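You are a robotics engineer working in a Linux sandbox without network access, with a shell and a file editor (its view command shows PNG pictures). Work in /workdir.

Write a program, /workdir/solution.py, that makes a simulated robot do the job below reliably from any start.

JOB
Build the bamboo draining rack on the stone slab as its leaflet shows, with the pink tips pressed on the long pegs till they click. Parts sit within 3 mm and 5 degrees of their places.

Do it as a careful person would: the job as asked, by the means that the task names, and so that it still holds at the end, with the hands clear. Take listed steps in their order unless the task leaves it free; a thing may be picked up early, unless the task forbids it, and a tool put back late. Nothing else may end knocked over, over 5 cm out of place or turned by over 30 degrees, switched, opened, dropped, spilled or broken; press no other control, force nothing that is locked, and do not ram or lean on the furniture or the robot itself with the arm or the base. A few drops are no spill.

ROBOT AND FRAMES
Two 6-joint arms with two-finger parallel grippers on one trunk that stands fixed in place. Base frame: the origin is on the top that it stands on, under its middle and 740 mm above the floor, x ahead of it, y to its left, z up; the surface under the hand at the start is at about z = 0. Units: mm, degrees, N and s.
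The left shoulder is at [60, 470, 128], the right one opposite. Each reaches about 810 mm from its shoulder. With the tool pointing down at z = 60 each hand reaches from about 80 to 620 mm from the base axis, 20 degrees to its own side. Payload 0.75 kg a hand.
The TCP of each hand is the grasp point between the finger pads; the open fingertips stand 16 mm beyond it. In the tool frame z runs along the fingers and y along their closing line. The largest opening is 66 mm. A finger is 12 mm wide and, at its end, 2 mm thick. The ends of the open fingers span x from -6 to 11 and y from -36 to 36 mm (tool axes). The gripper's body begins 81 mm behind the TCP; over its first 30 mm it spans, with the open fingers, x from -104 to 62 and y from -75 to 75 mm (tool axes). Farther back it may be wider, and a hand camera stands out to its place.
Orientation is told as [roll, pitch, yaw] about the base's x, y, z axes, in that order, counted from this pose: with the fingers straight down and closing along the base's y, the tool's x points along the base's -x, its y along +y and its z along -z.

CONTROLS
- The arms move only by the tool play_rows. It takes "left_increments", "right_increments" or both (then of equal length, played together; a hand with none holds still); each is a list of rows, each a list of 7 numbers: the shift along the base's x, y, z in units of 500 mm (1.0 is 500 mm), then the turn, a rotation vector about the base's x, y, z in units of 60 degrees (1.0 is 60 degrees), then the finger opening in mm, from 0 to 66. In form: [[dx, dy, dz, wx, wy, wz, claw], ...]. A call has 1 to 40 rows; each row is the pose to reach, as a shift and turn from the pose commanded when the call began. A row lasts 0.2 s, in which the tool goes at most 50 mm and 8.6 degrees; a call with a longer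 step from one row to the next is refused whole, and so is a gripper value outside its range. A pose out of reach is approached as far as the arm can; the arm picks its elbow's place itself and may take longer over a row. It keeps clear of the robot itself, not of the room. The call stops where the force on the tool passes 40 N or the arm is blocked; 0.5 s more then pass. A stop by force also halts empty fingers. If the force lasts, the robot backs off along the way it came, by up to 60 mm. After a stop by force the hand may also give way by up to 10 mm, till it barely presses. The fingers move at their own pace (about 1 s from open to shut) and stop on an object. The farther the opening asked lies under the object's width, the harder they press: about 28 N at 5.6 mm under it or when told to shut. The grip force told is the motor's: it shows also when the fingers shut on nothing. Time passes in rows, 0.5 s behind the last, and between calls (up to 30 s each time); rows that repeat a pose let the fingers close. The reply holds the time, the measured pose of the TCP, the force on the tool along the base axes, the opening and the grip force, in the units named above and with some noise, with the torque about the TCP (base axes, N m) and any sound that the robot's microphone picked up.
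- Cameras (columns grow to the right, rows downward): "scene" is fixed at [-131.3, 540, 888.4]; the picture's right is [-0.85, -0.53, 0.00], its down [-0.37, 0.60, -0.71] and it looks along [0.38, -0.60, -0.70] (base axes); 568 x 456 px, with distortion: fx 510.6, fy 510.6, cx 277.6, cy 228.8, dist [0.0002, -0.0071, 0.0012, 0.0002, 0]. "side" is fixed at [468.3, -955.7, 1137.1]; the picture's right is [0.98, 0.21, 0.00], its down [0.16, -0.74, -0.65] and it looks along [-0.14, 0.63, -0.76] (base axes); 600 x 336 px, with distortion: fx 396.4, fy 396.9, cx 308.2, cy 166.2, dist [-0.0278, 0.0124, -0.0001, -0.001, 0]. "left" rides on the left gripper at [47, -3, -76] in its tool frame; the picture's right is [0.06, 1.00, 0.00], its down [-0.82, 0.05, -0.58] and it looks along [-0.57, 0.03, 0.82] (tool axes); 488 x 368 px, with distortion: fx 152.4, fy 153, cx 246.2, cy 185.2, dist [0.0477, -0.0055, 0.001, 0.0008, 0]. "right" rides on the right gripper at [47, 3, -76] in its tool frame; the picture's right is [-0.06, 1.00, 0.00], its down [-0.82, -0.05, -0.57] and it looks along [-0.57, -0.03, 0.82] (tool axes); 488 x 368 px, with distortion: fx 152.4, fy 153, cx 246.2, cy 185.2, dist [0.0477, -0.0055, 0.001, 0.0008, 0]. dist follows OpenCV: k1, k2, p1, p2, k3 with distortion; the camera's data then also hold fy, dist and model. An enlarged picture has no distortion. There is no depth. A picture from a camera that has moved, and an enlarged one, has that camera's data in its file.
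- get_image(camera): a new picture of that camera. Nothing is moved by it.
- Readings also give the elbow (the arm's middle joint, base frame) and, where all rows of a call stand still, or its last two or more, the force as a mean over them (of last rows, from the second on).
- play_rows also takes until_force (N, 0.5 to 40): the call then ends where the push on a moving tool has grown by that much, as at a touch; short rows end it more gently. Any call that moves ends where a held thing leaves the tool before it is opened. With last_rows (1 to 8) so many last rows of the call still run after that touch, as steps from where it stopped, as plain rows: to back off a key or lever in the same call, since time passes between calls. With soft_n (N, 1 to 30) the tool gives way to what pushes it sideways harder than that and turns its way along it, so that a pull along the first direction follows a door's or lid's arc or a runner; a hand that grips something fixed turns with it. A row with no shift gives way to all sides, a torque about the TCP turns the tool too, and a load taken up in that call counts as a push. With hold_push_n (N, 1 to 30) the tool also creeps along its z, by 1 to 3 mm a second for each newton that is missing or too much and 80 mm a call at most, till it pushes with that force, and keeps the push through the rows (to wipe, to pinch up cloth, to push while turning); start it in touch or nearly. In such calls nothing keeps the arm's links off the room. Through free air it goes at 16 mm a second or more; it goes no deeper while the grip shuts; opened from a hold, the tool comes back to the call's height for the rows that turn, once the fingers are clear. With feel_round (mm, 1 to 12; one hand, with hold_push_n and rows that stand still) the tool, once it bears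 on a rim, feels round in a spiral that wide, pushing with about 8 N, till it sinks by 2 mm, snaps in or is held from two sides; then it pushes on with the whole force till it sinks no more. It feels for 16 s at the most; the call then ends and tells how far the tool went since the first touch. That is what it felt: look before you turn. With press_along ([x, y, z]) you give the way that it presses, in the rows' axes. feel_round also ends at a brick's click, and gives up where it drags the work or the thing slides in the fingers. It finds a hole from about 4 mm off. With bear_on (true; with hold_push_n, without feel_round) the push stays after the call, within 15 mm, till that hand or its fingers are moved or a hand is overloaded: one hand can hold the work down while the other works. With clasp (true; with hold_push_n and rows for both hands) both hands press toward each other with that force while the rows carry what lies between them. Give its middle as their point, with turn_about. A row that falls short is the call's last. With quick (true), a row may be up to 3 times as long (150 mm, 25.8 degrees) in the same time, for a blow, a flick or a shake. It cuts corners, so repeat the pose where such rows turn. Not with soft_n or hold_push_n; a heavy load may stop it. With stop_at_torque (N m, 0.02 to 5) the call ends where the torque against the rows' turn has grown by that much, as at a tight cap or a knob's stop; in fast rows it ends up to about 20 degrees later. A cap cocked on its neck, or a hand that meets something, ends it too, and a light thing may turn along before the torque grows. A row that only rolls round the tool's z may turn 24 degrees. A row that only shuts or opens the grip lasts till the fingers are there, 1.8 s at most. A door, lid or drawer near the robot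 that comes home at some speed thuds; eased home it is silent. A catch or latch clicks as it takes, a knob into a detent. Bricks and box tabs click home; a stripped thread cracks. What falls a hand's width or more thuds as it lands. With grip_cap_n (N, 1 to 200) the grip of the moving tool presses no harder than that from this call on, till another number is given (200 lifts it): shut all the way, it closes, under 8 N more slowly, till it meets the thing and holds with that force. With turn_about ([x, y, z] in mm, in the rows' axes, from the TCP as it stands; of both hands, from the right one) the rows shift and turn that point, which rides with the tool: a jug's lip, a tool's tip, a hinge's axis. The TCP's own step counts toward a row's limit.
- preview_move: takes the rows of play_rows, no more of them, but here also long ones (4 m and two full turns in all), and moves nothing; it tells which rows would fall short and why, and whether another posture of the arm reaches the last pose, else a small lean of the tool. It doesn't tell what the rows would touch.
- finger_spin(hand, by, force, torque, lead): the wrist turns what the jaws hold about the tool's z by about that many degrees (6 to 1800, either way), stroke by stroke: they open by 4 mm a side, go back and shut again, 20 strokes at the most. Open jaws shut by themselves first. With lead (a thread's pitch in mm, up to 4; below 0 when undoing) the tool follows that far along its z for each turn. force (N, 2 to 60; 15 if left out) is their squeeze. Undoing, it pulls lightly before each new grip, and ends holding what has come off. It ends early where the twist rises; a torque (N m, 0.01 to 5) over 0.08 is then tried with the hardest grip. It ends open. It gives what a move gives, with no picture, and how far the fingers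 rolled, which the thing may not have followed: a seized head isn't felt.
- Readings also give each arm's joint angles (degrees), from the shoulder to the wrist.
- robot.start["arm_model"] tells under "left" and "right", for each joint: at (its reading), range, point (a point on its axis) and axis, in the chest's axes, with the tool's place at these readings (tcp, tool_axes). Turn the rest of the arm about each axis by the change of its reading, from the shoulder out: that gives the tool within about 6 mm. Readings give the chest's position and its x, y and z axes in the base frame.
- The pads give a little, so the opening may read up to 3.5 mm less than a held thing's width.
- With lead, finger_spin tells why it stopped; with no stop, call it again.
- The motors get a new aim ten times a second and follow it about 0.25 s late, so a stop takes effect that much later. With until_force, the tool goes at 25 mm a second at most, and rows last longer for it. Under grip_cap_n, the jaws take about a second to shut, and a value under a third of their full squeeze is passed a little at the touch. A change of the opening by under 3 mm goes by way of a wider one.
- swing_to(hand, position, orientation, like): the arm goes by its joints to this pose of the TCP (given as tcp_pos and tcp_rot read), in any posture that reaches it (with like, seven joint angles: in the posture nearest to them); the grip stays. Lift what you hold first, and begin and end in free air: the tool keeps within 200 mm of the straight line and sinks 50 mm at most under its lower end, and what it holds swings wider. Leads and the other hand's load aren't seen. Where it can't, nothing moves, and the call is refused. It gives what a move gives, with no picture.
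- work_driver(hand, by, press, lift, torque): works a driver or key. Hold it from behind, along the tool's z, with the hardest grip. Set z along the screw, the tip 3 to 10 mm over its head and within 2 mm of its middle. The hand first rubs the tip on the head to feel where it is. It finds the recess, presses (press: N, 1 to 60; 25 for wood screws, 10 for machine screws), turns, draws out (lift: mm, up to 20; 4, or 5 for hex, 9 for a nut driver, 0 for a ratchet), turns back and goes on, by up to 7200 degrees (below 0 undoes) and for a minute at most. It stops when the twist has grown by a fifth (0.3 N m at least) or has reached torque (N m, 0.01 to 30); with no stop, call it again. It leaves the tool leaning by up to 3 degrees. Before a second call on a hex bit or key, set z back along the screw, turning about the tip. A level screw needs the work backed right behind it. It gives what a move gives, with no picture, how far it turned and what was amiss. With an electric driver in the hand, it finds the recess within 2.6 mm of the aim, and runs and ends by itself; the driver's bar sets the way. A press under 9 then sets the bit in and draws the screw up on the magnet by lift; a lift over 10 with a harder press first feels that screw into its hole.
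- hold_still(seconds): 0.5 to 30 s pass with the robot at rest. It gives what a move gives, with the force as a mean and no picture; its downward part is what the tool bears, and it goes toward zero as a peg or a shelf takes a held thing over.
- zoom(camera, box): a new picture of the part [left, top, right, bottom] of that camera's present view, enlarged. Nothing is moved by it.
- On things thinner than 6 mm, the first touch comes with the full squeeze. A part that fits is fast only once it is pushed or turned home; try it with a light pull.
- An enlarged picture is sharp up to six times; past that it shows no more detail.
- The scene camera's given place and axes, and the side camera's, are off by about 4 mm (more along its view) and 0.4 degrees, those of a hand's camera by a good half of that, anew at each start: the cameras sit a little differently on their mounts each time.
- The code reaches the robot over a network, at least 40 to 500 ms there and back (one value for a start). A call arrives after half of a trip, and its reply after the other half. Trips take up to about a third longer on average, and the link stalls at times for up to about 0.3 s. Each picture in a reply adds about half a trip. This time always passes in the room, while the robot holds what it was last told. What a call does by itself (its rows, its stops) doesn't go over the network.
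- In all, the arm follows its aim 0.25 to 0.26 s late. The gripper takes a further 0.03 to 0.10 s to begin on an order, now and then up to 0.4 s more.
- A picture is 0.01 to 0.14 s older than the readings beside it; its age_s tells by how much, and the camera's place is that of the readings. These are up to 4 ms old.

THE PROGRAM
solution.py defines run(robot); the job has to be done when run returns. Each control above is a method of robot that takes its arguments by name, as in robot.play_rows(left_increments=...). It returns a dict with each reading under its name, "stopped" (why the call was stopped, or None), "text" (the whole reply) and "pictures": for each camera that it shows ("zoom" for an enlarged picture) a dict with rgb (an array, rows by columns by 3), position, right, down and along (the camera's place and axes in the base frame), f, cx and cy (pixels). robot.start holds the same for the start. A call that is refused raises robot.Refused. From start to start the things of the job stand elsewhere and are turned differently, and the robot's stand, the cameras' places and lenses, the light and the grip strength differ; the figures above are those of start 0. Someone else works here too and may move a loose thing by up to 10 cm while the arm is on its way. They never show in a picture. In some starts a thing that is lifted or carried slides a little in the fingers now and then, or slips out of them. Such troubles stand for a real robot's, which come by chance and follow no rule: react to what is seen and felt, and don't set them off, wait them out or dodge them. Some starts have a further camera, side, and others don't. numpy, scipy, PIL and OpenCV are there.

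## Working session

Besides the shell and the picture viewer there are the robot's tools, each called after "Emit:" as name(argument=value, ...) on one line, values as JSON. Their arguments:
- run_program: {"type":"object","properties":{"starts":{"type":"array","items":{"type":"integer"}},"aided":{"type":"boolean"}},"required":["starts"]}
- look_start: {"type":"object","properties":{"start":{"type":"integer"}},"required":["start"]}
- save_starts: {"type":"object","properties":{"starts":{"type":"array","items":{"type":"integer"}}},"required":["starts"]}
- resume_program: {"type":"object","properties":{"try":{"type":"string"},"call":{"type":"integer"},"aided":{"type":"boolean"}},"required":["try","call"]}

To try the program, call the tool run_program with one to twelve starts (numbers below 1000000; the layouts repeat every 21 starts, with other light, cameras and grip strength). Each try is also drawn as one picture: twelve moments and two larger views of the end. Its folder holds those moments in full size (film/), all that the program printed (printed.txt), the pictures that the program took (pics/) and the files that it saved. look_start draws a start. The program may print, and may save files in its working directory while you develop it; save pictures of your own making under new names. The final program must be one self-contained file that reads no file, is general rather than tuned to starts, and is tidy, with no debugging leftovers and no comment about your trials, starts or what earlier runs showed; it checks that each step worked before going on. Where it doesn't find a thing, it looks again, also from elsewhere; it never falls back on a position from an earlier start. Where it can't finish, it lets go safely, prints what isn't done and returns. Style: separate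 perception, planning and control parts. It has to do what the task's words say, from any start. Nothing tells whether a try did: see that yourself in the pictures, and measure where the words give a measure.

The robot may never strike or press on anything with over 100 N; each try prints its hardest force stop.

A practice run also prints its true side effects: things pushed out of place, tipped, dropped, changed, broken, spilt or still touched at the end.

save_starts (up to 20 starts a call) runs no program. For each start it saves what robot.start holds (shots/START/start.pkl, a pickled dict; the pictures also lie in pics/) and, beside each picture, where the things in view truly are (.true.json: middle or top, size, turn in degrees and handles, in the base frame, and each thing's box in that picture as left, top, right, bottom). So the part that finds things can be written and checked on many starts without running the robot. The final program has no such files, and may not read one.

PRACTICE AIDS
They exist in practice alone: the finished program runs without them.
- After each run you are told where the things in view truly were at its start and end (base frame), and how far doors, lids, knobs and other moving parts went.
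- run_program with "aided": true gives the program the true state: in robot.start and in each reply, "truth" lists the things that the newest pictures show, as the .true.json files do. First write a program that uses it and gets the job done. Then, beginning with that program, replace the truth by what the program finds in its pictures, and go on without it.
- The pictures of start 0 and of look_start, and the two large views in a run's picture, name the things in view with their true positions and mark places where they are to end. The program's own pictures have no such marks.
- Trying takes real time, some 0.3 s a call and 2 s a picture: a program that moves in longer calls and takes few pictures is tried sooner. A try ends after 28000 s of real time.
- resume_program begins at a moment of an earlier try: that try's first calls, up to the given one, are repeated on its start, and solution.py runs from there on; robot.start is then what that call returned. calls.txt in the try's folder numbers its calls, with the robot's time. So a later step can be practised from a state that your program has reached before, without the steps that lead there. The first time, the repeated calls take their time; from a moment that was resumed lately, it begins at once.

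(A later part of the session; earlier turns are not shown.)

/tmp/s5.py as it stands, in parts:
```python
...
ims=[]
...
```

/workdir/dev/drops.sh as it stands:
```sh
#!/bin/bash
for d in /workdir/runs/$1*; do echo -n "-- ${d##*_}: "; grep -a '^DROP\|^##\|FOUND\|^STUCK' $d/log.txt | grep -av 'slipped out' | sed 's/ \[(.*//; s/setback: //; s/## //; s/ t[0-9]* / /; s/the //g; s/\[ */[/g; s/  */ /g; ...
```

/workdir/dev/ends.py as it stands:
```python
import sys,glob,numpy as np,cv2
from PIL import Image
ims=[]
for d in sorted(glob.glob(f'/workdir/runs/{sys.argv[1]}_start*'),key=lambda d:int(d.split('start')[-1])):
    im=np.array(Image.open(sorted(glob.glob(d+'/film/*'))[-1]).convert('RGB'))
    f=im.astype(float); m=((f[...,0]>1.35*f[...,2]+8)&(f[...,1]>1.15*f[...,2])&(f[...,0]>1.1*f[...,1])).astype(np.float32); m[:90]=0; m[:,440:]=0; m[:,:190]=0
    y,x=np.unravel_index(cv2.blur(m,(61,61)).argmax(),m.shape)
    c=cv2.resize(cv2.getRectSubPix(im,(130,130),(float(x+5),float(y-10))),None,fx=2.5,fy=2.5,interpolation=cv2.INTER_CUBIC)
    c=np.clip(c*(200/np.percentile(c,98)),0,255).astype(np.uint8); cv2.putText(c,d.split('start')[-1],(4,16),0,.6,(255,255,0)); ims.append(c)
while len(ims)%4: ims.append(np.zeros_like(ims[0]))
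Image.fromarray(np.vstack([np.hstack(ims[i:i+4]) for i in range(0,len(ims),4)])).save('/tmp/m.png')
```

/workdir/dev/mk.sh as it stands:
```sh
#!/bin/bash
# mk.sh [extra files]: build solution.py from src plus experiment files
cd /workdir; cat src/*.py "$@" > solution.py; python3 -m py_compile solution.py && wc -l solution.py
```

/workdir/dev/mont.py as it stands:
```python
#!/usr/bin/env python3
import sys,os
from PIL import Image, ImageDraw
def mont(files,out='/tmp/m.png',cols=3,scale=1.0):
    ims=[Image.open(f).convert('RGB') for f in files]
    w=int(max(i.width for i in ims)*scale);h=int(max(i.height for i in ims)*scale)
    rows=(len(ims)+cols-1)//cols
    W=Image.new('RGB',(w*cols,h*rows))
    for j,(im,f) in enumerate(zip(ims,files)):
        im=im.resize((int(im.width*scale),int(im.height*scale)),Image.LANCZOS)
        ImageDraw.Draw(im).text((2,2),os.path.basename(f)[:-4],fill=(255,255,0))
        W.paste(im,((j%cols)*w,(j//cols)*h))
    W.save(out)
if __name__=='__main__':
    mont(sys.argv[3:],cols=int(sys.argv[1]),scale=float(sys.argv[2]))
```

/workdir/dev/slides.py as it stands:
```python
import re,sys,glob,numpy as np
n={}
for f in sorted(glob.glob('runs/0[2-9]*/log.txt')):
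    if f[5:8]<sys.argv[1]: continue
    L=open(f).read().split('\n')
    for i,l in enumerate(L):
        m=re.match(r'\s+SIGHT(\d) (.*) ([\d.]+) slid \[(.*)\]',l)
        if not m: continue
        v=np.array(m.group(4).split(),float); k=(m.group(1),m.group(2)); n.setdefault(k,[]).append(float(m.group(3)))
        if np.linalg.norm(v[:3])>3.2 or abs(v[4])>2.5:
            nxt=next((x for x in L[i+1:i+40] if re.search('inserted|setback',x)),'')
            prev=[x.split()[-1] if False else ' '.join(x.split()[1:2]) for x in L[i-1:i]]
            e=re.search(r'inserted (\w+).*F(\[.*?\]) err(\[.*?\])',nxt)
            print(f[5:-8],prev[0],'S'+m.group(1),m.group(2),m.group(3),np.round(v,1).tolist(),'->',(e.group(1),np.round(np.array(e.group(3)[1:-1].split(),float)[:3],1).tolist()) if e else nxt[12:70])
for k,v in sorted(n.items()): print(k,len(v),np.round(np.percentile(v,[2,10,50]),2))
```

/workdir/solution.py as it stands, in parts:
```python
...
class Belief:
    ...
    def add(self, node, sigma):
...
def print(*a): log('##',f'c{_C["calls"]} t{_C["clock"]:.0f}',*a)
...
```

Emit:
run_program(starts=[117,118,119,120,121,122,123,124,125,126,127,128], aided=true)

```text
start 117: the program ran to its end; ended at 1204 s after 678 calls; force stops 0; side effects: none; picture: runs/049_start117/film.png
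truly, at the start (base frame, mm): drip slab middle [303.0, -134.0, 11.0], turned -86.0 degrees; notched rail middle [430.0, -157.0, 19.0], turned -92.0 degrees; notched rail middle [477.0, -135.0, 19.0], turned -90.0 degrees; cross bar middle [154.0, 184.0, 10.0], turned -136.0 degrees; cross bar middle [272.0, 120.0, 10.0], turned -168.0 degrees; cross bar middle [140.0, -133.0, 10.0], turned 164.0 degrees; cross bar middle [344.0, 135.0, 10.0], turned -2.0 degrees; long peg middle [235.0, -355.0, 69.0], turned -95.0 degrees; long peg middle [276.0, -359.0, 69.0], turned -95.0 degrees; long peg middle [317.0, -363.0, 69.0], turned -95.0 degrees; long peg middle [357.0, -366.0, 69.0], turned -95.0 degrees; short peg middle [231.0, -399.0, 46.0], turned -95.0 degrees; short peg middle [272.0, -403.0, 46.0], turned -95.0 degrees; short peg middle [313.0, -406.0, 46.0], turned -95.0 degrees; short peg middle [354.0, -410.0, 46.0], turned -95.0 degrees; cup plate middle [458.0, 125.0, 7.0], turned 3.0 degrees
truly, at the end (base frame, mm): drip slab middle [303.0, -134.0, 11.0], turned -86.0 degrees; notched rail middle [353.0, -130.0, 33.0], turned -86.0 degrees; notched rail middle [253.0, -138.0, 33.0], turned -86.0 degrees; cross bar middle [296.0, -44.0, 34.0], turned -85.0 degrees; cross bar middle [303.0, -134.0, 34.0], turned -86.0 degrees; cross bar middle [299.0, -89.0, 34.0], turned 94.0 degrees; cross bar middle [293.0, 1.0, 34.0], turned 95.0 degrees; long peg middle [342.0, 5.0, 83.0], turned -42.0 degrees; long peg middle [346.0, -40.0, 83.0], turned -38.0 degrees; long peg middle [246.0, -48.0, 83.0], turned -29.0 degrees; long peg middle [243.0, -3.0, 83.0], turned -31.0 degrees; short peg middle [349.0, -85.0, 60.0], turned -8.0 degrees; short peg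 middle [249.0, -93.0, 60.0], turned -9.0 degrees; short peg middle [253.0, -138.0, 60.0], turned -9.0 degrees; short peg middle [353.0, -130.0, 60.0], turned -8.0 degrees; cup plate middle [310.0, -228.0, 45.0], turned 94.0 degrees
open: {} 678 1204

start 118: the program ran to its end; ended at 1220 s after 689 calls; force stops 0; side effects: none; picture: runs/049_start118/film.png
truly, at the start (base frame, mm): drip slab middle [310.0, -129.0, 11.0], turned -90.0 degrees; notched rail middle [430.0, -143.0, 19.0], turned -92.0 degrees; notched rail middle [494.0, -153.0, 19.0], turned -89.0 degrees; cross bar middle [137.0, 213.0, 10.0], turned -155.0 degrees; cross bar middle [259.0, 164.0, 10.0], turned 22.0 degrees; cross bar middle [104.0, 12.0, 10.0], turned -163.0 degrees; cross bar middle [401.0, 140.0, 10.0], turned 13.0 degrees; long peg middle [185.0, -324.0, 69.0], turned -104.0 degrees; long peg middle [225.0, -333.0, 69.0], turned -104.0 degrees; long peg middle [264.0, -343.0, 69.0], turned -104.0 degrees; long peg middle [304.0, -353.0, 69.0], turned -104.0 degrees; short peg middle [174.0, -367.0, 46.0], turned -104.0 degrees; short peg middle [214.0, -376.0, 46.0], turned -104.0 degrees; short peg middle [254.0, -386.0, 46.0], turned -104.0 degrees; short peg middle [294.0, -395.0, 46.0], turned -104.0 degrees; cup plate middle [522.0, 166.0, 7.0], turned -82.0 degrees
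truly, at the end (base frame, mm): drip slab middle [310.0, -129.0, 11.0], turned -90.0 degrees; notched rail middle [360.0, -129.0, 33.0], turned -90.0 degrees; notched rail middle [260.0, -129.0, 33.0], turned -90.0 degrees; cross bar middle [309.0, -39.0, 34.0], turned -90.0 degrees; cross bar middle [309.0, 6.0, 34.0], turned 90.0 degrees; cross bar middle [310.0, -129.0, 34.0], turned 90.0 degrees; cross bar middle [310.0, -84.0, 34.0], turned 91.0 degrees; long peg middle [359.0, 6.0, 83.0], turned -61.0 degrees; long peg middle [359.0, -39.0, 83.0], turned -29.0 degrees; long peg middle [259.0, 6.0, 83.0], turned -43.0 degrees; long peg middle [259.0, -40.0, 83.0], turned -45.0 degrees; short peg middle [260.0, -130.0, 60.0], turned -59.0 degrees; short peg middle [360.0, -129.0, 60.0], turned -14.0 degrees; short peg middle [260.0, -84.0, 60.0], turned 1.0 degrees; short peg middle [360.0, -84.0, 60.0], turned 2.0 degrees; cup plate middle [310.0, -224.0, 45.0], turned 90.0 degrees
open: {} 689 1220

start 119: the program ran to its end; ended at 1232 s after 683 calls; force stops 0; side effects: none; picture: runs/049_start119/film.png
truly, at the start (base frame, mm): drip slab middle [315.0, -140.0, 11.0], turned -90.0 degrees; notched rail middle [437.0, -126.0, 19.0], turned -89.0 degrees; notched rail middle [490.0, -112.0, 19.0], turned -88.0 degrees; cross bar middle [235.0, 142.0, 10.0], turned 0.0 degrees; cross bar middle [336.0, 127.0, 10.0], turned 6.0 degrees; cross bar middle [155.0, 59.0, 10.0], turned -160.0 degrees; cross bar middle [412.0, 123.0, 10.0], turned -1.0 degrees; long peg middle [273.0, -359.0, 69.0], turned -118.0 degrees; long peg middle [310.0, -378.0, 69.0], turned -118.0 degrees; long peg middle [346.0, -397.0, 69.0], turned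 -118.0 degrees; long peg middle [382.0, -416.0, 69.0], turned -118.0 degrees; short peg middle [253.0, -398.0, 46.0], turned -118.0 degrees; short peg middle [289.0, -417.0, 46.0], turned -118.0 degrees; short peg middle [326.0, -436.0, 46.0], turned -118.0 degrees; short peg middle [362.0, -455.0, 46.0], turned -118.0 degrees; cup plate middle [522.0, 161.0, 7.0], turned -118.0 degrees
truly, at the end (base frame, mm): drip slab middle [315.0, -140.0, 11.0], turned -90.0 degrees; notched rail middle [365.0, -139.0, 33.0], turned -89.0 degrees; notched rail middle [265.0, -141.0, 33.0], turned -89.0 degrees; cross bar middle [315.0, -140.0, 34.0], turned -89.0 degrees; cross bar middle [314.0, -50.0, 34.0], turned 91.0 degrees; cross bar middle [315.0, -95.0, 34.0], turned -89.0 degrees; cross bar middle [314.0, -5.0, 34.0], turned -89.0 degrees; long peg middle [364.0, -5.0, 83.0], turned -41.0 degrees; long peg middle [364.0, -50.0, 83.0], turned -43.0 degrees; long peg middle [264.0, -6.0, 83.0], turned -46.0 degrees; long peg middle [264.0, -51.0, 83.0], turned -31.0 degrees; short peg middle [365.0, -95.0, 60.0], turned -13.0 degrees; short peg middle [265.0, -95.0, 60.0], turned -14.0 degrees; short peg middle [265.0, -141.0, 60.0], turned -46.0 degrees; short peg middle [365.0, -140.0, 60.0], turned -13.0 degrees; cup plate middle [316.0, -235.0, 45.0], turned 91.0 degrees
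open: {} 683 1232

start 120: the program ran to its end; ended at 1233 s after 677 calls; force stops 0; side effects: none; picture: runs/049_start120/film.png
truly, at the start (base frame, mm): drip slab middle [300.0, -135.0, 11.0], turned -90.0 degrees; notched rail middle [428.0, -139.0, 19.0], turned -91.0 degrees; notched rail middle [476.0, -119.0, 19.0], turned -91.0 degrees; cross bar middle [125.0, 136.0, 10.0], turned 156.0 degrees; cross bar middle [191.0, 39.0, 10.0], turned 180.0 degrees; cross bar middle [126.0, -127.0, 10.0], turned -17.0 degrees; cross bar middle [294.0, 128.0, 10.0], turned 4.0 degrees; long peg middle [254.0, -384.0, 69.0], turned -84.0 degrees; long peg middle [295.0, -380.0, 69.0], turned -84.0 degrees; long peg middle [335.0, -375.0, 69.0], turned -84.0 degrees; long peg middle [376.0, -370.0, 69.0], turned -84.0 degrees; short peg middle [259.0, -428.0, 46.0], turned -84.0 degrees; short peg middle [300.0, -423.0, 46.0], turned -84.0 degrees; short peg middle [340.0, -419.0, 46.0], turned -84.0 degrees; short peg middle [381.0, -414.0, 46.0], turned -84.0 degrees; cup plate middle [505.0, 173.0, 7.0], turned -166.0 degrees
truly, at the end (base frame, mm): drip slab middle [300.0, -135.0, 11.0], turned -90.0 degrees; notched rail middle [350.0, -135.0, 33.0], turned -90.0 degrees; notched rail middle [250.0, -135.0, 33.0], turned -90.0 degrees; cross bar middle [299.0, 0.0, 34.0], turned -90.0 degrees; cross bar middle [300.0, -90.0, 34.0], turned 90.0 degrees; cross bar middle [300.0, -135.0, 34.0], turned -90.0 degrees; cross bar middle [299.0, -45.0, 34.0], turned 90.0 degrees; long peg middle [350.0, 0.0, 83.0], turned -43.0 degrees; long peg middle [350.0, -45.0, 83.0], turned -30.0 degrees; long peg middle [249.0, 1.0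, 83.0], turned -15.0 degrees; long peg middle [249.0, -44.0, 83.0], turned -13.0 degrees; short peg middle [350.0, -89.0, 60.0], turned 0.0 degrees; short peg middle [249.0, -90.0, 60.0], turned 1.0 degrees; short peg middle [249.0, -135.0, 60.0], turned -14.0 degrees; short peg middle [350.0, -135.0, 60.0], turned 0.0 degrees; cup plate middle [300.0, -230.0, 45.0], turned 90.0 degrees
open: {} 677 1233

start 121: the program ran to its end; ended at 1565 s after 781 calls; force stops 0; side effects: none; picture: runs/049_start121/film.png
truly, at the start (base frame, mm): drip slab middle [300.0, -135.0, 11.0], turned -90.0 degrees; notched rail middle [425.0, -126.0, 19.0], turned -93.0 degrees; notched rail middle [491.0, -142.0, 19.0], turned -94.0 degrees; cross bar middle [255.0, 174.0, 10.0], turned 8.0 degrees; cross bar middle [126.0, 44.0, 10.0], turned -136.0 degrees; cross bar middle [305.0, 120.0, 10.0], turned 2.0 degrees; cross bar middle [374.0, 141.0, 10.0], turned -5.0 degrees; long peg middle [250.0, -374.0, 69.0], turned -105.0 degrees; long peg middle [289.0, -384.0, 69.0], turned -105.0 degrees; long peg middle [329.0, -394.0, 69.0], turned -105.0 degrees; long peg middle [369.0, -405.0, 69.0], turned -105.0 degrees; short peg middle [239.0, -416.0, 46.0], turned -105.0 degrees; short peg middle [278.0, -427.0, 46.0], turned -105.0 degrees; short peg middle [318.0, -437.0, 46.0], turned -105.0 degrees; short peg middle [358.0, -447.0, 46.0], turned -105.0 degrees; cup plate middle [516.0, 189.0, 7.0], turned -157.0 degrees
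truly, at the end (base frame, mm): drip slab middle [300.0, -134.0, 11.0], turned -90.0 degrees; notched rail middle [350.0, -134.0, 33.0], turned -90.0 degrees; notched rail middle [250.0, -135.0, 33.0], turned -90.0 degrees; cross bar middle [299.0, 1.0, 34.0], turned 90.0 degrees; cross bar middle [300.0, -134.0, 34.0], turned 90.0 degrees; cross bar middle [299.0, -44.0, 34.0], turned 90.0 degrees; cross bar middle [299.0, -90.0, 34.0], turned -90.0 degrees; long peg middle [349.0, 0.0, 83.0], turned -43.0 degrees; long peg middle [349.0, -44.0, 83.0], turned -27.0 degrees; long peg middle [249.0, 0.0, 83.0], turned -43.0 degrees; long peg middle [249.0, -45.0, 83.0], turned -47.0 degrees; short peg middle [349.0, -89.0, 60.0], turned -13.0 degrees; short peg middle [249.0, -90.0, 60.0], turned -13.0 degrees; short peg middle [249.0, -135.0, 60.0], turned -29.0 degrees; short peg middle [350.0, -134.0, 60.0], turned -14.0 degrees; cup plate middle [299.0, -229.0, 45.0], turned -90.0 degrees
open: {} 781 1565

start 122: the program ran to its end; ended at 1180 s after 681 calls; force stops 0; side effects: none; picture: runs/049_start122/film.png
truly, at the start (base frame, mm): drip slab middle [299.0, -142.0, 11.0], turned -92.0 degrees; notched rail middle [427.0, -149.0, 19.0], turned -86.0 degrees; notched rail middle [488.0, -115.0, 19.0], turned -87.0 degrees; cross bar middle [233.0, 139.0, 10.0], turned 8.0 degrees; cross bar middle [282.0, 130.0, 10.0], turned 0.0 degrees; cross bar middle [405.0, 114.0, 10.0], turned 16.0 degrees; cross bar middle [151.0, 11.0, 10.0], turned -18.0 degrees; long peg middle [202.0, -353.0, 69.0], turned -86.0 degrees; long peg middle [243.0, -350.0, 69.0], turned -86.0 degrees; long peg middle [284.0, -347.0, 69.0],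 turned -86.0 degrees; long peg middle [325.0, -344.0, 69.0], turned -86.0 degrees; short peg middle [205.0, -397.0, 46.0], turned -86.0 degrees; short peg middle [246.0, -394.0, 46.0], turned -86.0 degrees; short peg middle [287.0, -391.0, 46.0], turned -86.0 degrees; short peg middle [328.0, -388.0, 46.0], turned -86.0 degrees; cup plate middle [527.0, 149.0, 7.0], turned 80.0 degrees
truly, at the end (base frame, mm): drip slab middle [299.0, -142.0, 11.0], turned -92.0 degrees; notched rail middle [349.0, -143.0, 33.0], turned -92.0 degrees; notched rail middle [249.0, -141.0, 33.0], turned -92.0 degrees; cross bar middle [300.0, -97.0, 34.0], turned 88.0 degrees; cross bar middle [303.0, -7.0, 34.0], turned -92.0 degrees; cross bar middle [302.0, -52.0, 34.0], turned 88.0 degrees; cross bar middle [299.0, -142.0, 34.0], turned -92.0 degrees; long peg middle [353.0, -9.0, 83.0], turned -45.0 degrees; long peg middle [253.0, -5.0, 83.0], turned -30.0 degrees; long peg middle [351.0, -53.0, 83.0], turned -44.0 degrees; long peg middle [251.0, -50.0, 83.0], turned -28.0 degrees; short peg middle [350.0, -98.0, 60.0], turned -15.0 degrees; short peg middle [250.0, -95.0, 60.0], turned -15.0 degrees; short peg middle [249.0, -141.0, 60.0], turned -30.0 degrees; short peg middle [349.0, -144.0, 60.0], turned 12.0 degrees; cup plate middle [296.0, -237.0, 45.0], turned -92.0 degrees
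open: {} 681 1180

start 123: the program ran to its end; ended at 1227 s after 713 calls; force stops 0; side effects: none; picture: runs/049_start123/film.png
truly, at the start (base frame, mm): drip slab middle [282.0, -145.0, 11.0], turned -91.0 degrees; notched rail middle [398.0, -112.0, 19.0], turned -90.0 degrees; notched rail middle [457.0, -154.0, 19.0], turned -87.0 degrees; cross bar middle [149.0, -47.0, 10.0], turned 165.0 degrees; cross bar middle [203.0, 131.0, 10.0], turned -150.0 degrees; cross bar middle [305.0, 173.0, 10.0], turned -9.0 degrees; cross bar middle [417.0, 158.0, 10.0], turned -6.0 degrees; long peg middle [248.0, -341.0, 69.0], turned -91.0 degrees; long peg middle [289.0, -342.0, 69.0], turned -91.0 degrees; long peg middle [330.0, -343.0, 69.0], turned -91.0 degrees; long peg middle [371.0, -343.0, 69.0], turned -91.0 degrees; short peg middle [247.0, -385.0, 46.0], turned -91.0 degrees; short peg middle [288.0, -386.0, 46.0], turned -91.0 degrees; short peg middle [329.0, -387.0, 46.0], turned -91.0 degrees; short peg middle [370.0, -387.0, 46.0], turned -91.0 degrees; cup plate middle [508.0, 148.0, 7.0], turned -22.0 degrees
truly, at the end (base frame, mm): drip slab middle [282.0, -145.0, 11.0], turned -91.0 degrees; notched rail middle [232.0, -145.0, 33.0], turned -91.0 degrees; notched rail middle [332.0, -147.0, 33.0], turned -91.0 degrees; cross bar middle [282.0, -146.0, 34.0], turned 89.0 degrees; cross bar middle [283.0, -100.0, 34.0], turned -91.0 degrees; cross bar middle [285.0, -10.0, 34.0], turned 89.0 degrees; cross bar middle [284.0, -56.0, 34.0], turned 89.0 degrees; long peg middle [335.0, -11.0, 83.0], turned -45.0 degrees; long peg middle [235.0, -10.0, 83.0], turned -47.0 degrees; long peg middle [234.0,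 -55.0, 83.0], turned -16.0 degrees; long peg middle [334.0, -57.0, 83.0], turned -16.0 degrees; short peg middle [233.0, -100.0, 60.0], turned -15.0 degrees; short peg middle [333.0, -102.0, 60.0], turned -16.0 degrees; short peg middle [232.0, -145.0, 60.0], turned -30.0 degrees; short peg middle [332.0, -147.0, 60.0], turned -15.0 degrees; cup plate middle [280.0, -240.0, 45.0], turned -91.0 degrees
open: {} 713 1227

start 124: the program ran to its end; ended at 1247 s after 730 calls; force stops 0; side effects: none; picture: runs/049_start124/film.png
truly, at the start (base frame, mm): drip slab middle [274.0, -131.0, 11.0], turned -92.0 degrees; notched rail middle [402.0, -117.0, 19.0], turned -91.0 degrees; notched rail middle [468.0, -49.0, 19.0], turned 96.0 degrees; cross bar middle [206.0, 162.0, 10.0], turned -5.0 degrees; cross bar middle [258.0, 172.0, 10.0], turned 8.0 degrees; cross bar middle [352.0, 141.0, 10.0], turned -1.0 degrees; cross bar middle [91.0, -10.0, 10.0], turned -178.0 degrees; long peg middle [256.0, -345.0, 69.0], turned -95.0 degrees; long peg middle [297.0, -349.0, 69.0], turned -95.0 degrees; long peg middle [338.0, -352.0, 69.0], turned -95.0 degrees; long peg middle [379.0, -355.0, 69.0], turned -95.0 degrees; short peg middle [253.0, -389.0, 46.0], turned -95.0 degrees; short peg middle [294.0, -392.0, 46.0], turned -95.0 degrees; short peg middle [334.0, -396.0, 46.0], turned -95.0 degrees; short peg middle [375.0, -399.0, 46.0], turned -95.0 degrees; cup plate middle [499.0, 189.0, 7.0], turned -87.0 degrees
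truly, at the end (base frame, mm): drip slab middle [274.0, -131.0, 11.0], turned -92.0 degrees; notched rail middle [323.0, -132.0, 33.0], turned -92.0 degrees; notched rail middle [223.0, -130.0, 33.0], turned -92.0 degrees; cross bar middle [273.0, -131.0, 34.0], turned 88.0 degrees; cross bar middle [275.0, -86.0, 34.0], turned -92.0 degrees; cross bar middle [277.0, -41.0, 34.0], turned 88.0 degrees; cross bar middle [278.0, 4.0, 34.0], turned -92.0 degrees; long peg middle [328.0, 3.0, 83.0], turned -44.0 degrees; long peg middle [227.0, -39.0, 83.0], turned -50.0 degrees; long peg middle [327.0, -43.0, 83.0], turned -17.0 degrees; long peg middle [228.0, 5.0, 83.0], turned -17.0 degrees; short peg middle [325.0, -88.0, 60.0], turned -16.0 degrees; short peg middle [225.0, -84.0, 60.0], turned -15.0 degrees; short peg middle [223.0, -130.0, 60.0], turned -31.0 degrees; short peg middle [323.0, -133.0, 60.0], turned -32.0 degrees; cup plate middle [270.0, -226.0, 45.0], turned -92.0 degrees
open: {} 730 1246

start 125: the program ran to its end; ended at 1268 s after 693 calls; force stops 0; side effects: none; picture: runs/049_start125/film.png
truly, at the start (base frame, mm): drip slab middle [296.0, -147.0, 11.0], turned -90.0 degrees; notched rail middle [436.0, -139.0, 19.0], turned -89.0 degrees; notched rail middle [477.0, -135.0, 19.0], turned -90.0 degrees; cross bar middle [189.0, 174.0, 10.0], turned 52.0 degrees; cross bar middle [282.0, 103.0, 10.0], turned -4.0 degrees; cross bar middle [126.0, -46.0, 10.0], turned -155.0 degrees; cross bar middle [344.0, 112.0, 10.0], turned 2.0 degrees; long peg middle [309.0, -375.0, 69.0], turned -93.0 degrees; long peg middle [349.0, -377.0, 69.0], turned -93.0 degrees; long peg middle [390.0, -379.0, 69.0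], turned -93.0 degrees; long peg middle [431.0, -381.0, 69.0], turned -93.0 degrees; short peg middle [306.0, -419.0, 46.0], turned -93.0 degrees; short peg middle [347.0, -421.0, 46.0], turned -93.0 degrees; short peg middle [388.0, -423.0, 46.0], turned -93.0 degrees; short peg middle [429.0, -425.0, 46.0], turned -93.0 degrees; cup plate middle [431.0, 139.0, 7.0], turned -3.0 degrees
truly, at the end (base frame, mm): drip slab middle [296.0, -147.0, 11.0], turned -90.0 degrees; notched rail middle [246.0, -147.0, 33.0], turned -90.0 degrees; notched rail middle [346.0, -146.0, 33.0], turned -90.0 degrees; cross bar middle [295.0, -57.0, 34.0], turned 91.0 degrees; cross bar middle [296.0, -147.0, 34.0], turned -90.0 degrees; cross bar middle [296.0, -102.0, 34.0], turned 91.0 degrees; cross bar middle [295.0, -12.0, 34.0], turned -90.0 degrees; long peg middle [345.0, -11.0, 83.0], turned -43.0 degrees; long peg middle [245.0, -57.0, 83.0], turned -29.0 degrees; long peg middle [245.0, -12.0, 83.0], turned -31.0 degrees; long peg middle [345.0, -56.0, 83.0], turned 12.0 degrees; short peg middle [246.0, -147.0, 60.0], turned -119.0 degrees; short peg middle [346.0, -146.0, 60.0], turned -45.0 degrees; short peg middle [345.0, -101.0, 60.0], turned 1.0 degrees; short peg middle [245.0, -102.0, 60.0], turned -13.0 degrees; cup plate middle [296.0, -242.0, 45.0], turned -90.0 degrees
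open: {} 693 1268

start 126: the program ran to its end; ended at 1211 s after 731 calls; force stops 0; side effects: none; picture: runs/049_start126/film.png
truly, at the start (base frame, mm): drip slab middle [293.0, -137.0, 11.0], turned -90.0 degrees; notched rail middle [417.0, -115.0, 19.0], turned -86.0 degrees; notched rail middle [472.0, -82.0, 19.0], turned -91.0 degrees; cross bar middle [191.0, 161.0, 10.0], turned -7.0 degrees; cross bar middle [286.0, 211.0, 10.0], turned -172.0 degrees; cross bar middle [148.0, -175.0, 10.0], turned 165.0 degrees; cross bar middle [346.0, 143.0, 10.0], turned 8.0 degrees; long peg middle [208.0, -347.0, 69.0], turned -108.0 degrees; long peg middle [248.0, -359.0, 69.0], turned -108.0 degrees; long peg middle [287.0, -372.0, 69.0], turned -108.0 degrees; long peg middle [326.0, -384.0, 69.0], turned -108.0 degrees; short peg middle [195.0, -389.0, 46.0], turned -108.0 degrees; short peg middle [234.0, -401.0, 46.0], turned -108.0 degrees; short peg middle [273.0, -414.0, 46.0], turned -108.0 degrees; short peg middle [312.0, -426.0, 46.0], turned -108.0 degrees; cup plate middle [517.0, 214.0, 7.0], turned 177.0 degrees
truly, at the end (base frame, mm): drip slab middle [293.0, -137.0, 11.0], turned -90.0 degrees; notched rail middle [342.0, -137.0, 33.0], turned -89.0 degrees; notched rail middle [243.0, -138.0, 33.0], turned -90.0 degrees; cross bar middle [292.0, -92.0, 34.0], turned 91.0 degrees; cross bar middle [292.0, -47.0, 34.0], turned -90.0 degrees; cross bar middle [293.0, -137.0, 34.0], turned 91.0 degrees; cross bar middle [291.0, -2.0, 34.0], turned 91.0 degrees; long peg middle [341.0, -2.0, 83.0], turned -30.0 degrees; long peg middle [242.0, -48.0, 83.0], turned -74.0 degrees; long peg middle [241.0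, -3.0, 83.0], turned -15.0 degrees; long peg middle [342.0, -47.0, 83.0], turned -165.0 degrees; short peg middle [242.0, -138.0, 60.0], turned -60.0 degrees; short peg middle [342.0, -137.0, 60.0], turned -14.0 degrees; short peg middle [242.0, -93.0, 60.0], turned 1.0 degrees; short peg middle [342.0, -92.0, 60.0], turned -168.0 degrees; cup plate middle [293.0, -232.0, 45.0], turned -90.0 degrees
open: {} 731 1211

start 127: the program ran to its end; ended at 1198 s after 750 calls; force stops 0; side effects: none; picture: runs/049_start127/film.png
truly, at the start (base frame, mm): drip slab middle [300.0, -145.0, 11.0], turned -89.0 degrees; notched rail middle [429.0, -116.0, 19.0], turned -94.0 degrees; notched rail middle [477.0, -135.0, 19.0], turned -90.0 degrees; cross bar middle [107.0, 49.0, 10.0], turned 2.0 degrees; cross bar middle [266.0, 166.0, 10.0], turned 8.0 degrees; cross bar middle [316.0, 154.0, 10.0], turned 3.0 degrees; cross bar middle [166.0, -1.0, 10.0], turned 164.0 degrees; long peg middle [219.0, -350.0, 69.0], turned -97.0 degrees; long peg middle [260.0, -354.0, 69.0], turned -97.0 degrees; long peg middle [301.0, -359.0, 69.0], turned -97.0 degrees; long peg middle [341.0, -364.0, 69.0], turned -97.0 degrees; short peg middle [214.0, -393.0, 46.0], turned -97.0 degrees; short peg middle [255.0, -398.0, 46.0], turned -97.0 degrees; short peg middle [295.0, -403.0, 46.0], turned -97.0 degrees; short peg middle [336.0, -408.0, 46.0], turned -97.0 degrees; cup plate middle [430.0, 138.0, 7.0], turned -23.0 degrees
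truly, at the end (base frame, mm): drip slab middle [300.0, -145.0, 11.0], turned -89.0 degrees; notched rail middle [250.0, -146.0, 33.0], turned -89.0 degrees; notched rail middle [350.0, -145.0, 33.0], turned -89.0 degrees; cross bar middle [300.0, -145.0, 34.0], turned -89.0 degrees; cross bar middle [298.0, -55.0, 34.0], turned 91.0 degrees; cross bar middle [298.0, -10.0, 34.0], turned -89.0 degrees; cross bar middle [299.0, -100.0, 34.0], turned 91.0 degrees; long peg middle [348.0, -10.0, 83.0], turned -44.0 degrees; long peg middle [248.0, -56.0, 83.0], turned -47.0 degrees; long peg middle [248.0, -11.0, 83.0], turned -14.0 degrees; long peg middle [349.0, -54.0, 83.0], turned -13.0 degrees; short peg middle [249.0, -101.0, 60.0], turned -13.0 degrees; short peg middle [349.0, -100.0, 60.0], turned -12.0 degrees; short peg middle [250.0, -146.0, 60.0], turned -29.0 degrees; short peg middle [350.0, -145.0, 60.0], turned 1.0 degrees; cup plate middle [301.0, -240.0, 45.0], turned -89.0 degrees
open: {} 750 1198

start 128: the program ran to its end; ended at 1381 s after 767 calls; force stops 0; side effects: none; picture: runs/049_start128/film.png
truly, at the start (base frame, mm): drip slab middle [274.0, -134.0, 11.0], turned -85.0 degrees; notched rail middle [430.0, -123.0, 19.0], turned -88.0 degrees; notched rail middle [477.0, -135.0, 19.0], turned -90.0 degrees; cross bar middle [179.0, 132.0, 10.0], turned -20.0 degrees; cross bar middle [294.0, 172.0, 10.0], turned 2.0 degrees; cross bar middle [334.0, 130.0, 10.0], turned 0.0 degrees; cross bar middle [376.0, 149.0, 10.0], turned 0.0 degrees; long peg middle [238.0, -341.0, 69.0], turned -90.0 degrees; long peg middle [279.0, -341.0, 69.0], turned -90.0 degrees; long peg middle [320.0, -341.0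, 69.0], turned -90.0 degrees; long peg middle [361.0, -341.0, 69.0], turned -90.0 degrees; short peg middle [238.0, -385.0, 46.0], turned -90.0 degrees; short peg middle [279.0, -385.0, 46.0], turned -90.0 degrees; short peg middle [320.0, -385.0, 46.0], turned -90.0 degrees; short peg middle [361.0, -385.0, 46.0], turned -90.0 degrees; cup plate middle [454.0, 125.0, 7.0], turned 7.0 degrees
truly, at the end (base frame, mm): drip slab middle [274.0, -134.0, 11.0], turned -85.0 degrees; notched rail middle [323.0, -129.0, 33.0], turned -85.0 degrees; notched rail middle [224.0, -138.0, 33.0], turned -85.0 degrees; cross bar middle [274.0, -134.0, 34.0], turned 95.0 degrees; cross bar middle [262.0, 1.0, 34.0], turned 95.0 degrees; cross bar middle [270.0, -89.0, 34.0], turned -85.0 degrees; cross bar middle [266.0, -44.0, 34.0], turned -85.0 degrees; long peg middle [312.0, 5.0, 83.0], turned 5.0 degrees; long peg middle [216.0, -48.0, 83.0], turned -27.0 degrees; long peg middle [212.0, -4.0, 83.0], turned -27.0 degrees; long peg middle [316.0, -39.0, 83.0], turned 7.0 degrees; short peg middle [320.0, -85.0, 60.0], turned -8.0 degrees; short peg middle [220.0, -94.0, 60.0], turned -7.0 degrees; short peg middle [224.0, -139.0, 60.0], turned -10.0 degrees; short peg middle [323.0, -130.0, 60.0], turned -9.0 degrees; cup plate middle [281.0, -228.0, 45.0], turned -85.0 degrees
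open: {} 767 1381
```

```bash
cd /workdir; cp -r src dev/src_049; bash dev/drops.sh 049 400; python3 dev/slides.py 049; python3 dev/entry.py 049; python3 dev/ends.py 049
```

```text
-- start117: c106 rail gone|FOUND [487 -138 12 ] [0. 0. 1.]|

-- start118: 
-- start119: 
-- start120: c112 right  row 8  held thing left tool; commanded|FOUND [424 -138 12 ] [0. 0. 1.]|

-- start121: c166 right  row 17  held thing left tool; commande|FOUND [298 61 27] [0.04 -0.02 1. ]|c199 right  row 10  held thing left tool; commande|FOUND [295 57 27] [0.04 -0.01 1. ]|c244 bar gone|FOUND [256 175 10 ] [0. 0. 1.]|c281 bar doesn't go in|c370 right  row 9  held thing left tool; commanded|FOUND [150 -4.63 7. ] [0. 0. 1.]|

-- start122: 
-- start123: 
-- start124: c306 right  row 19  held thing left tool; commande|FOUND [253 -102 50] [-0. -0. 1.]|

-- start125: c108 rail gone|FOUND [410 -188 12 ] [0. 0. 1.]|

-- start126: c139 right  row 11  held thing left tool; commande|FOUND [174 -187 10 ] [0. 1. 0.]|

-- start127: 
-- start128: c233 bar gone|FOUND [389 127 10 ] [-0. 0. 1.]|c542 right  row 10  held thing left tool; commande|FOUND [412 -340 9.25] [-0. -0. 1.]|

049_start121 451 S4 long peg 0.86 [1.8, 0.1, -4.6, -0.0, 0.6, -0.0] -> ('True', [-0.1, 0.2, 0.2])
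049_start122 266 S4 plate 0.96 [-2.1, -0.1, -4.4, 0.1, 0.2, -0.1] -> ('True', [0.0, -0.4, 0.1])
049_start126 454 S4 long peg 0.85 [2.7, 0.1, -4.2, -0.2, -0.4, 0.4] -> ('True', [0.1, -0.1, -0.5])
049_start127 388 S4 long peg 0.87 [2.4, 0.1, -2.8, -0.1, -0.6, -0.0] -> ('True', [-1.2, 0.3, -1.3])
049_start128 182 S4 bar 0.98 [-0.0, 0.0, -3.2, -0.1, -0.1, -0.0] -> ('True', [0.2, 0.1, 0.4])
('1', 'cup') 12 [0.61 0.61 0.66]
('1', 'long peg') 48 [0.51 0.53 0.76]
('1', 'short peg') 48 [0.44 0.56 0.75]
('1', 'tip') 48 [0.67 0.75 0.88]
('2', 'bar') 49 [0.51 0.71 0.98]
('2', 'plate') 12 [0.89 0.91 0.97]
('2', 'rail') 24 [0.86 0.88 0.95]
('4', 'bar') 52 [0.76 0.82 0.98]
('4', 'cup') 12 [0.57 0.63 0.68]
('4', 'long peg') 48 [0.73 0.76 0.85]
('4', 'plate') 24 [0.91 0.92 0.96]
('4', 'rail') 24 [0.72 0.77 0.92]
('4', 'short peg') 48 [0.86 0.89 0.96]
('4', 'tip') 48 [0.65 0.75 0.87]
rail 24 ok: Falign,Fentry,side,Fend,sideend,n
  50 [-1.  -1.   0.6  2.5  0.5  1. ]  95 [-0.   0.8  1.4  5.   1.2  2. ]  99 [-0.   1.8  1.5  5.8  1.3  2. ]  max [-0.   2.   1.6  6.   1.3  2. ]
bar 48 ok: Falign,Fentry,side,Fend,sideend,n
  50 [-0.5  0.   1.2  2.   0.5  1. ]  95 [0.6 0.  2.2 5.6 1.2 2. ]  99 [1.  1.  2.6 6.  1.4 2. ]  max [1.  1.  2.7 6.  1.6 2. ]
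     False False [-2.0, -0.0, 1.5, 0.0, 1.6, 3.0] 049_start121:268
plate 12 ok: Falign,Fentry,side,Fend,sideend,n
  50 [-1.  -1.   0.6  2.   0.5  1. ]  95 [0.  0.4 1.5 3.9 1.3 1.4]  99 [0.  0.9 1.6 4.8 1.4 1.9]  max [-0.   1.   1.7  5.   1.4  2. ]
long peg 48 ok: Falign,Fentry,side,Fend,sideend,n
  50 [-0.   0.   0.9  1.   0.8  1. ]  95 [2.  1.  2.2 4.  2.1 2. ]  99 [2.  2.  2.5 5.  2.7 2.5]  max [2.  2.  2.5 5.  2.8 3. ]
tip 48 ok: Falign,Fentry,side,Fend,sideend,n
  50 [0.  1.  1.1 8.  0.8 1. ]  95 [ 1.   3.   3.6 10.   1.7  2. ]  99 [ 1.   4.   4.7 11.5  2.7  4.1]  max [ 1.   4.   5.2 12.   2.9  6. ]
short peg 48 ok: Falign,Fentry,side,Fend,sideend,n
  50 [-0.   0.   0.8  1.   0.7  1. ]  95 [1.  2.  1.5 4.6 1.2 1. ]  99 [1.  3.  2.  5.  1.5 1. ]  max [1.  3.  2.3 5.  1.6 1. ]
cup 12 ok: Falign,Fentry,side,Fend,sideend,n
  50 [-1.  -1.   1.1  2.5  0.8  1. ]  95 [ 0.  -0.6  1.7  4.4  1.3  1. ]  99 [ 0.  -0.1  1.7  4.9  1.4  1. ]  max [-0.   0.   1.8  5.   1.4  1. ]
```

View /tmp/m.png

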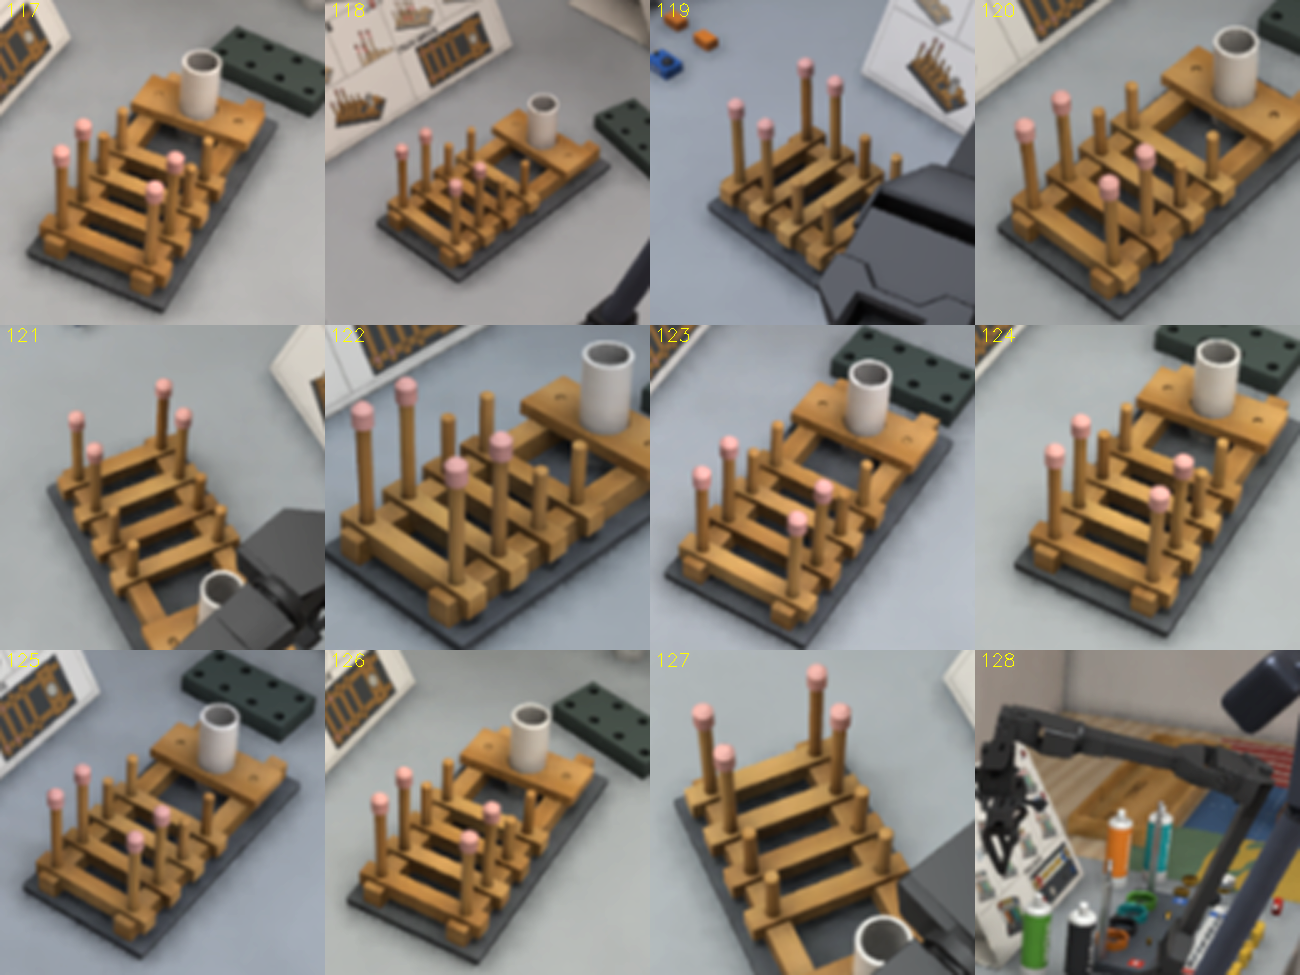

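```bash
cd /workdir && dev/mk.sh && grep -n -i "truth\|debug\|start [0-9]\|earlier\|open(\|pickle\|imwrite\|TODO\|print(" solution.py; python3 -m pyflakes solution.py 2>/dev/null; python3 - <<'EOF'
import re,ast
s=open('/workdir/solution.py').read(); t=ast.parse(s)
names=set()
for n in ast.walk(t):
    if isinstance(n,(ast.FunctionDef,ast.ClassDef)): names.add(n.name)
for n in t.body:
    if isinstance(n,ast.Assign):
        for x in ast.walk(n.targets[0]):
            if isinstance(x,ast.Name): names.add(x.id)
    if isinstance(n,(ast.Import,ast.ImportFrom)):
        for a in n.names: names.add(a.asname or a.name)
print('unused:',[n for n in names if len(re.findall(r'\b'+n+r'\b',s))<2 and not n.startswith('__')])
print('longest',max(map(len,s.split('\n'))))
EOF
sed -n 1,32p solution.py; python3 dev/mont.py 2 1.0 $(ls runs/049_start119/ov/*.jpg | tail -1) $(ls runs/049_start128/ov/*.jpg | tail -1); python3 - <<'EOF'
from PIL import Image
a=Image.open('/tmp/m.png'); ims=[Image.open(f'/workdir/runs/049_start{n}/film.png').convert('RGB') for n in (119,128)]
print(ims[0].size)
W=Image.new('RGB',(1268,484+2*400))
W.paste(a,(0,0))
for i,im in enumerate(ims):
    w,h=im.size; c=im.crop((0,int(h*.58),w,h)); W.paste(c.resize((1268,int(c.height*1268/w))).crop((0,0,1268,400)),(0,484+400*i))
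W.save('/tmp/m.png')
EOF
```

```text
2774 solution.py
2631:        print(f"setback: {trouble}")
2774:    print("not in place: " + ", ".join(f"{count} x {kind}" for kind, count in undone.items()) if undone else "the rack is built")
unused: ['run']
longest 146
"""Builds the bamboo draining rack on its slab with two soft arms and their hand cameras.

Perception fits edge models of the parts to the pictures and keeps all poses, with each arm's
calibration, in one Kalman filter. Planning picks clear, reachable grasps. Control closes the
loop over the joints' friction and feels the parts home. Units are mm, radians and N.
"""
import itertools
import re
from collections import namedtuple
from contextlib import contextmanager, suppress
from functools import cache

import cv2
import numpy as np
from scipy.spatial.transform import Rotation

cv2.setNumThreads(1)

DEG = np.pi / 180
UP = np.array([0.0, 0.0, 1.0])
TOOL_DOWN = np.diag([-1.0, 1.0, -1.0])


# ======================================================================== poses

def unit(v):
    return v / np.maximum(np.linalg.norm(v, axis=-1, keepdims=True), 1e-9)


def skew(v):
    return np.array([[0, -v[2], v[1]], [v[2], 0, -v[0]], [-v[1], v[0], 0]])

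(1280, 1000)
```

View /tmp/m.png

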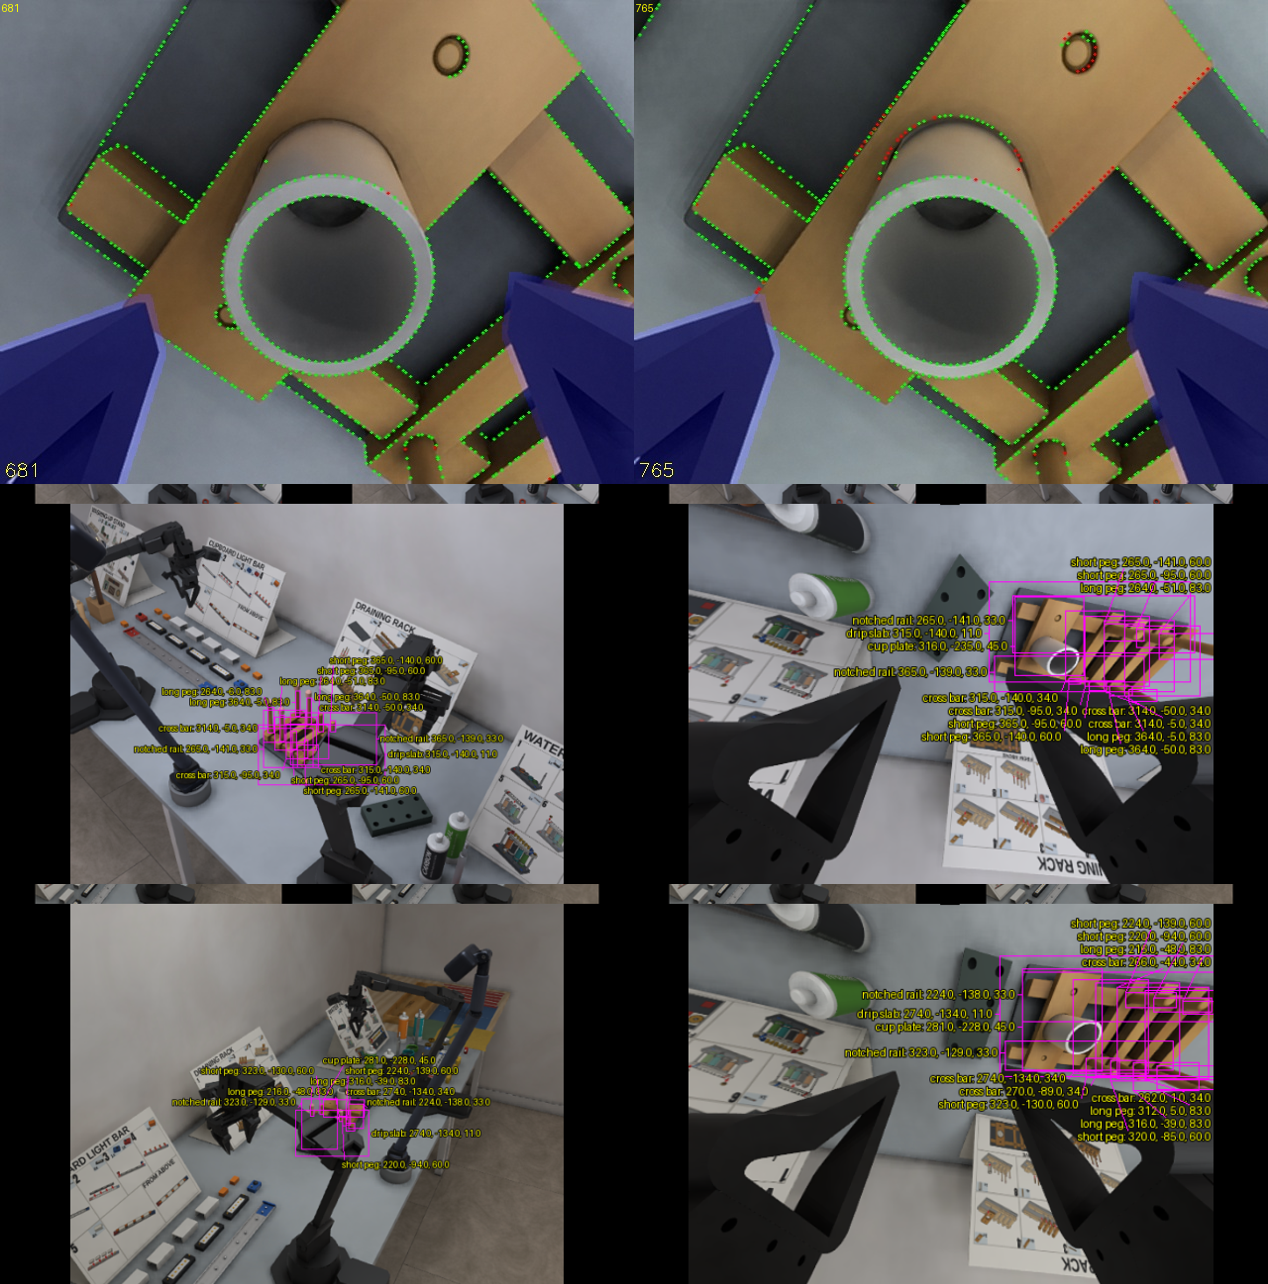

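```bash
cd /workdir && dev/mk.sh && cp solution.py dev/sol_050.py
```

```text
2774 solution.py
```

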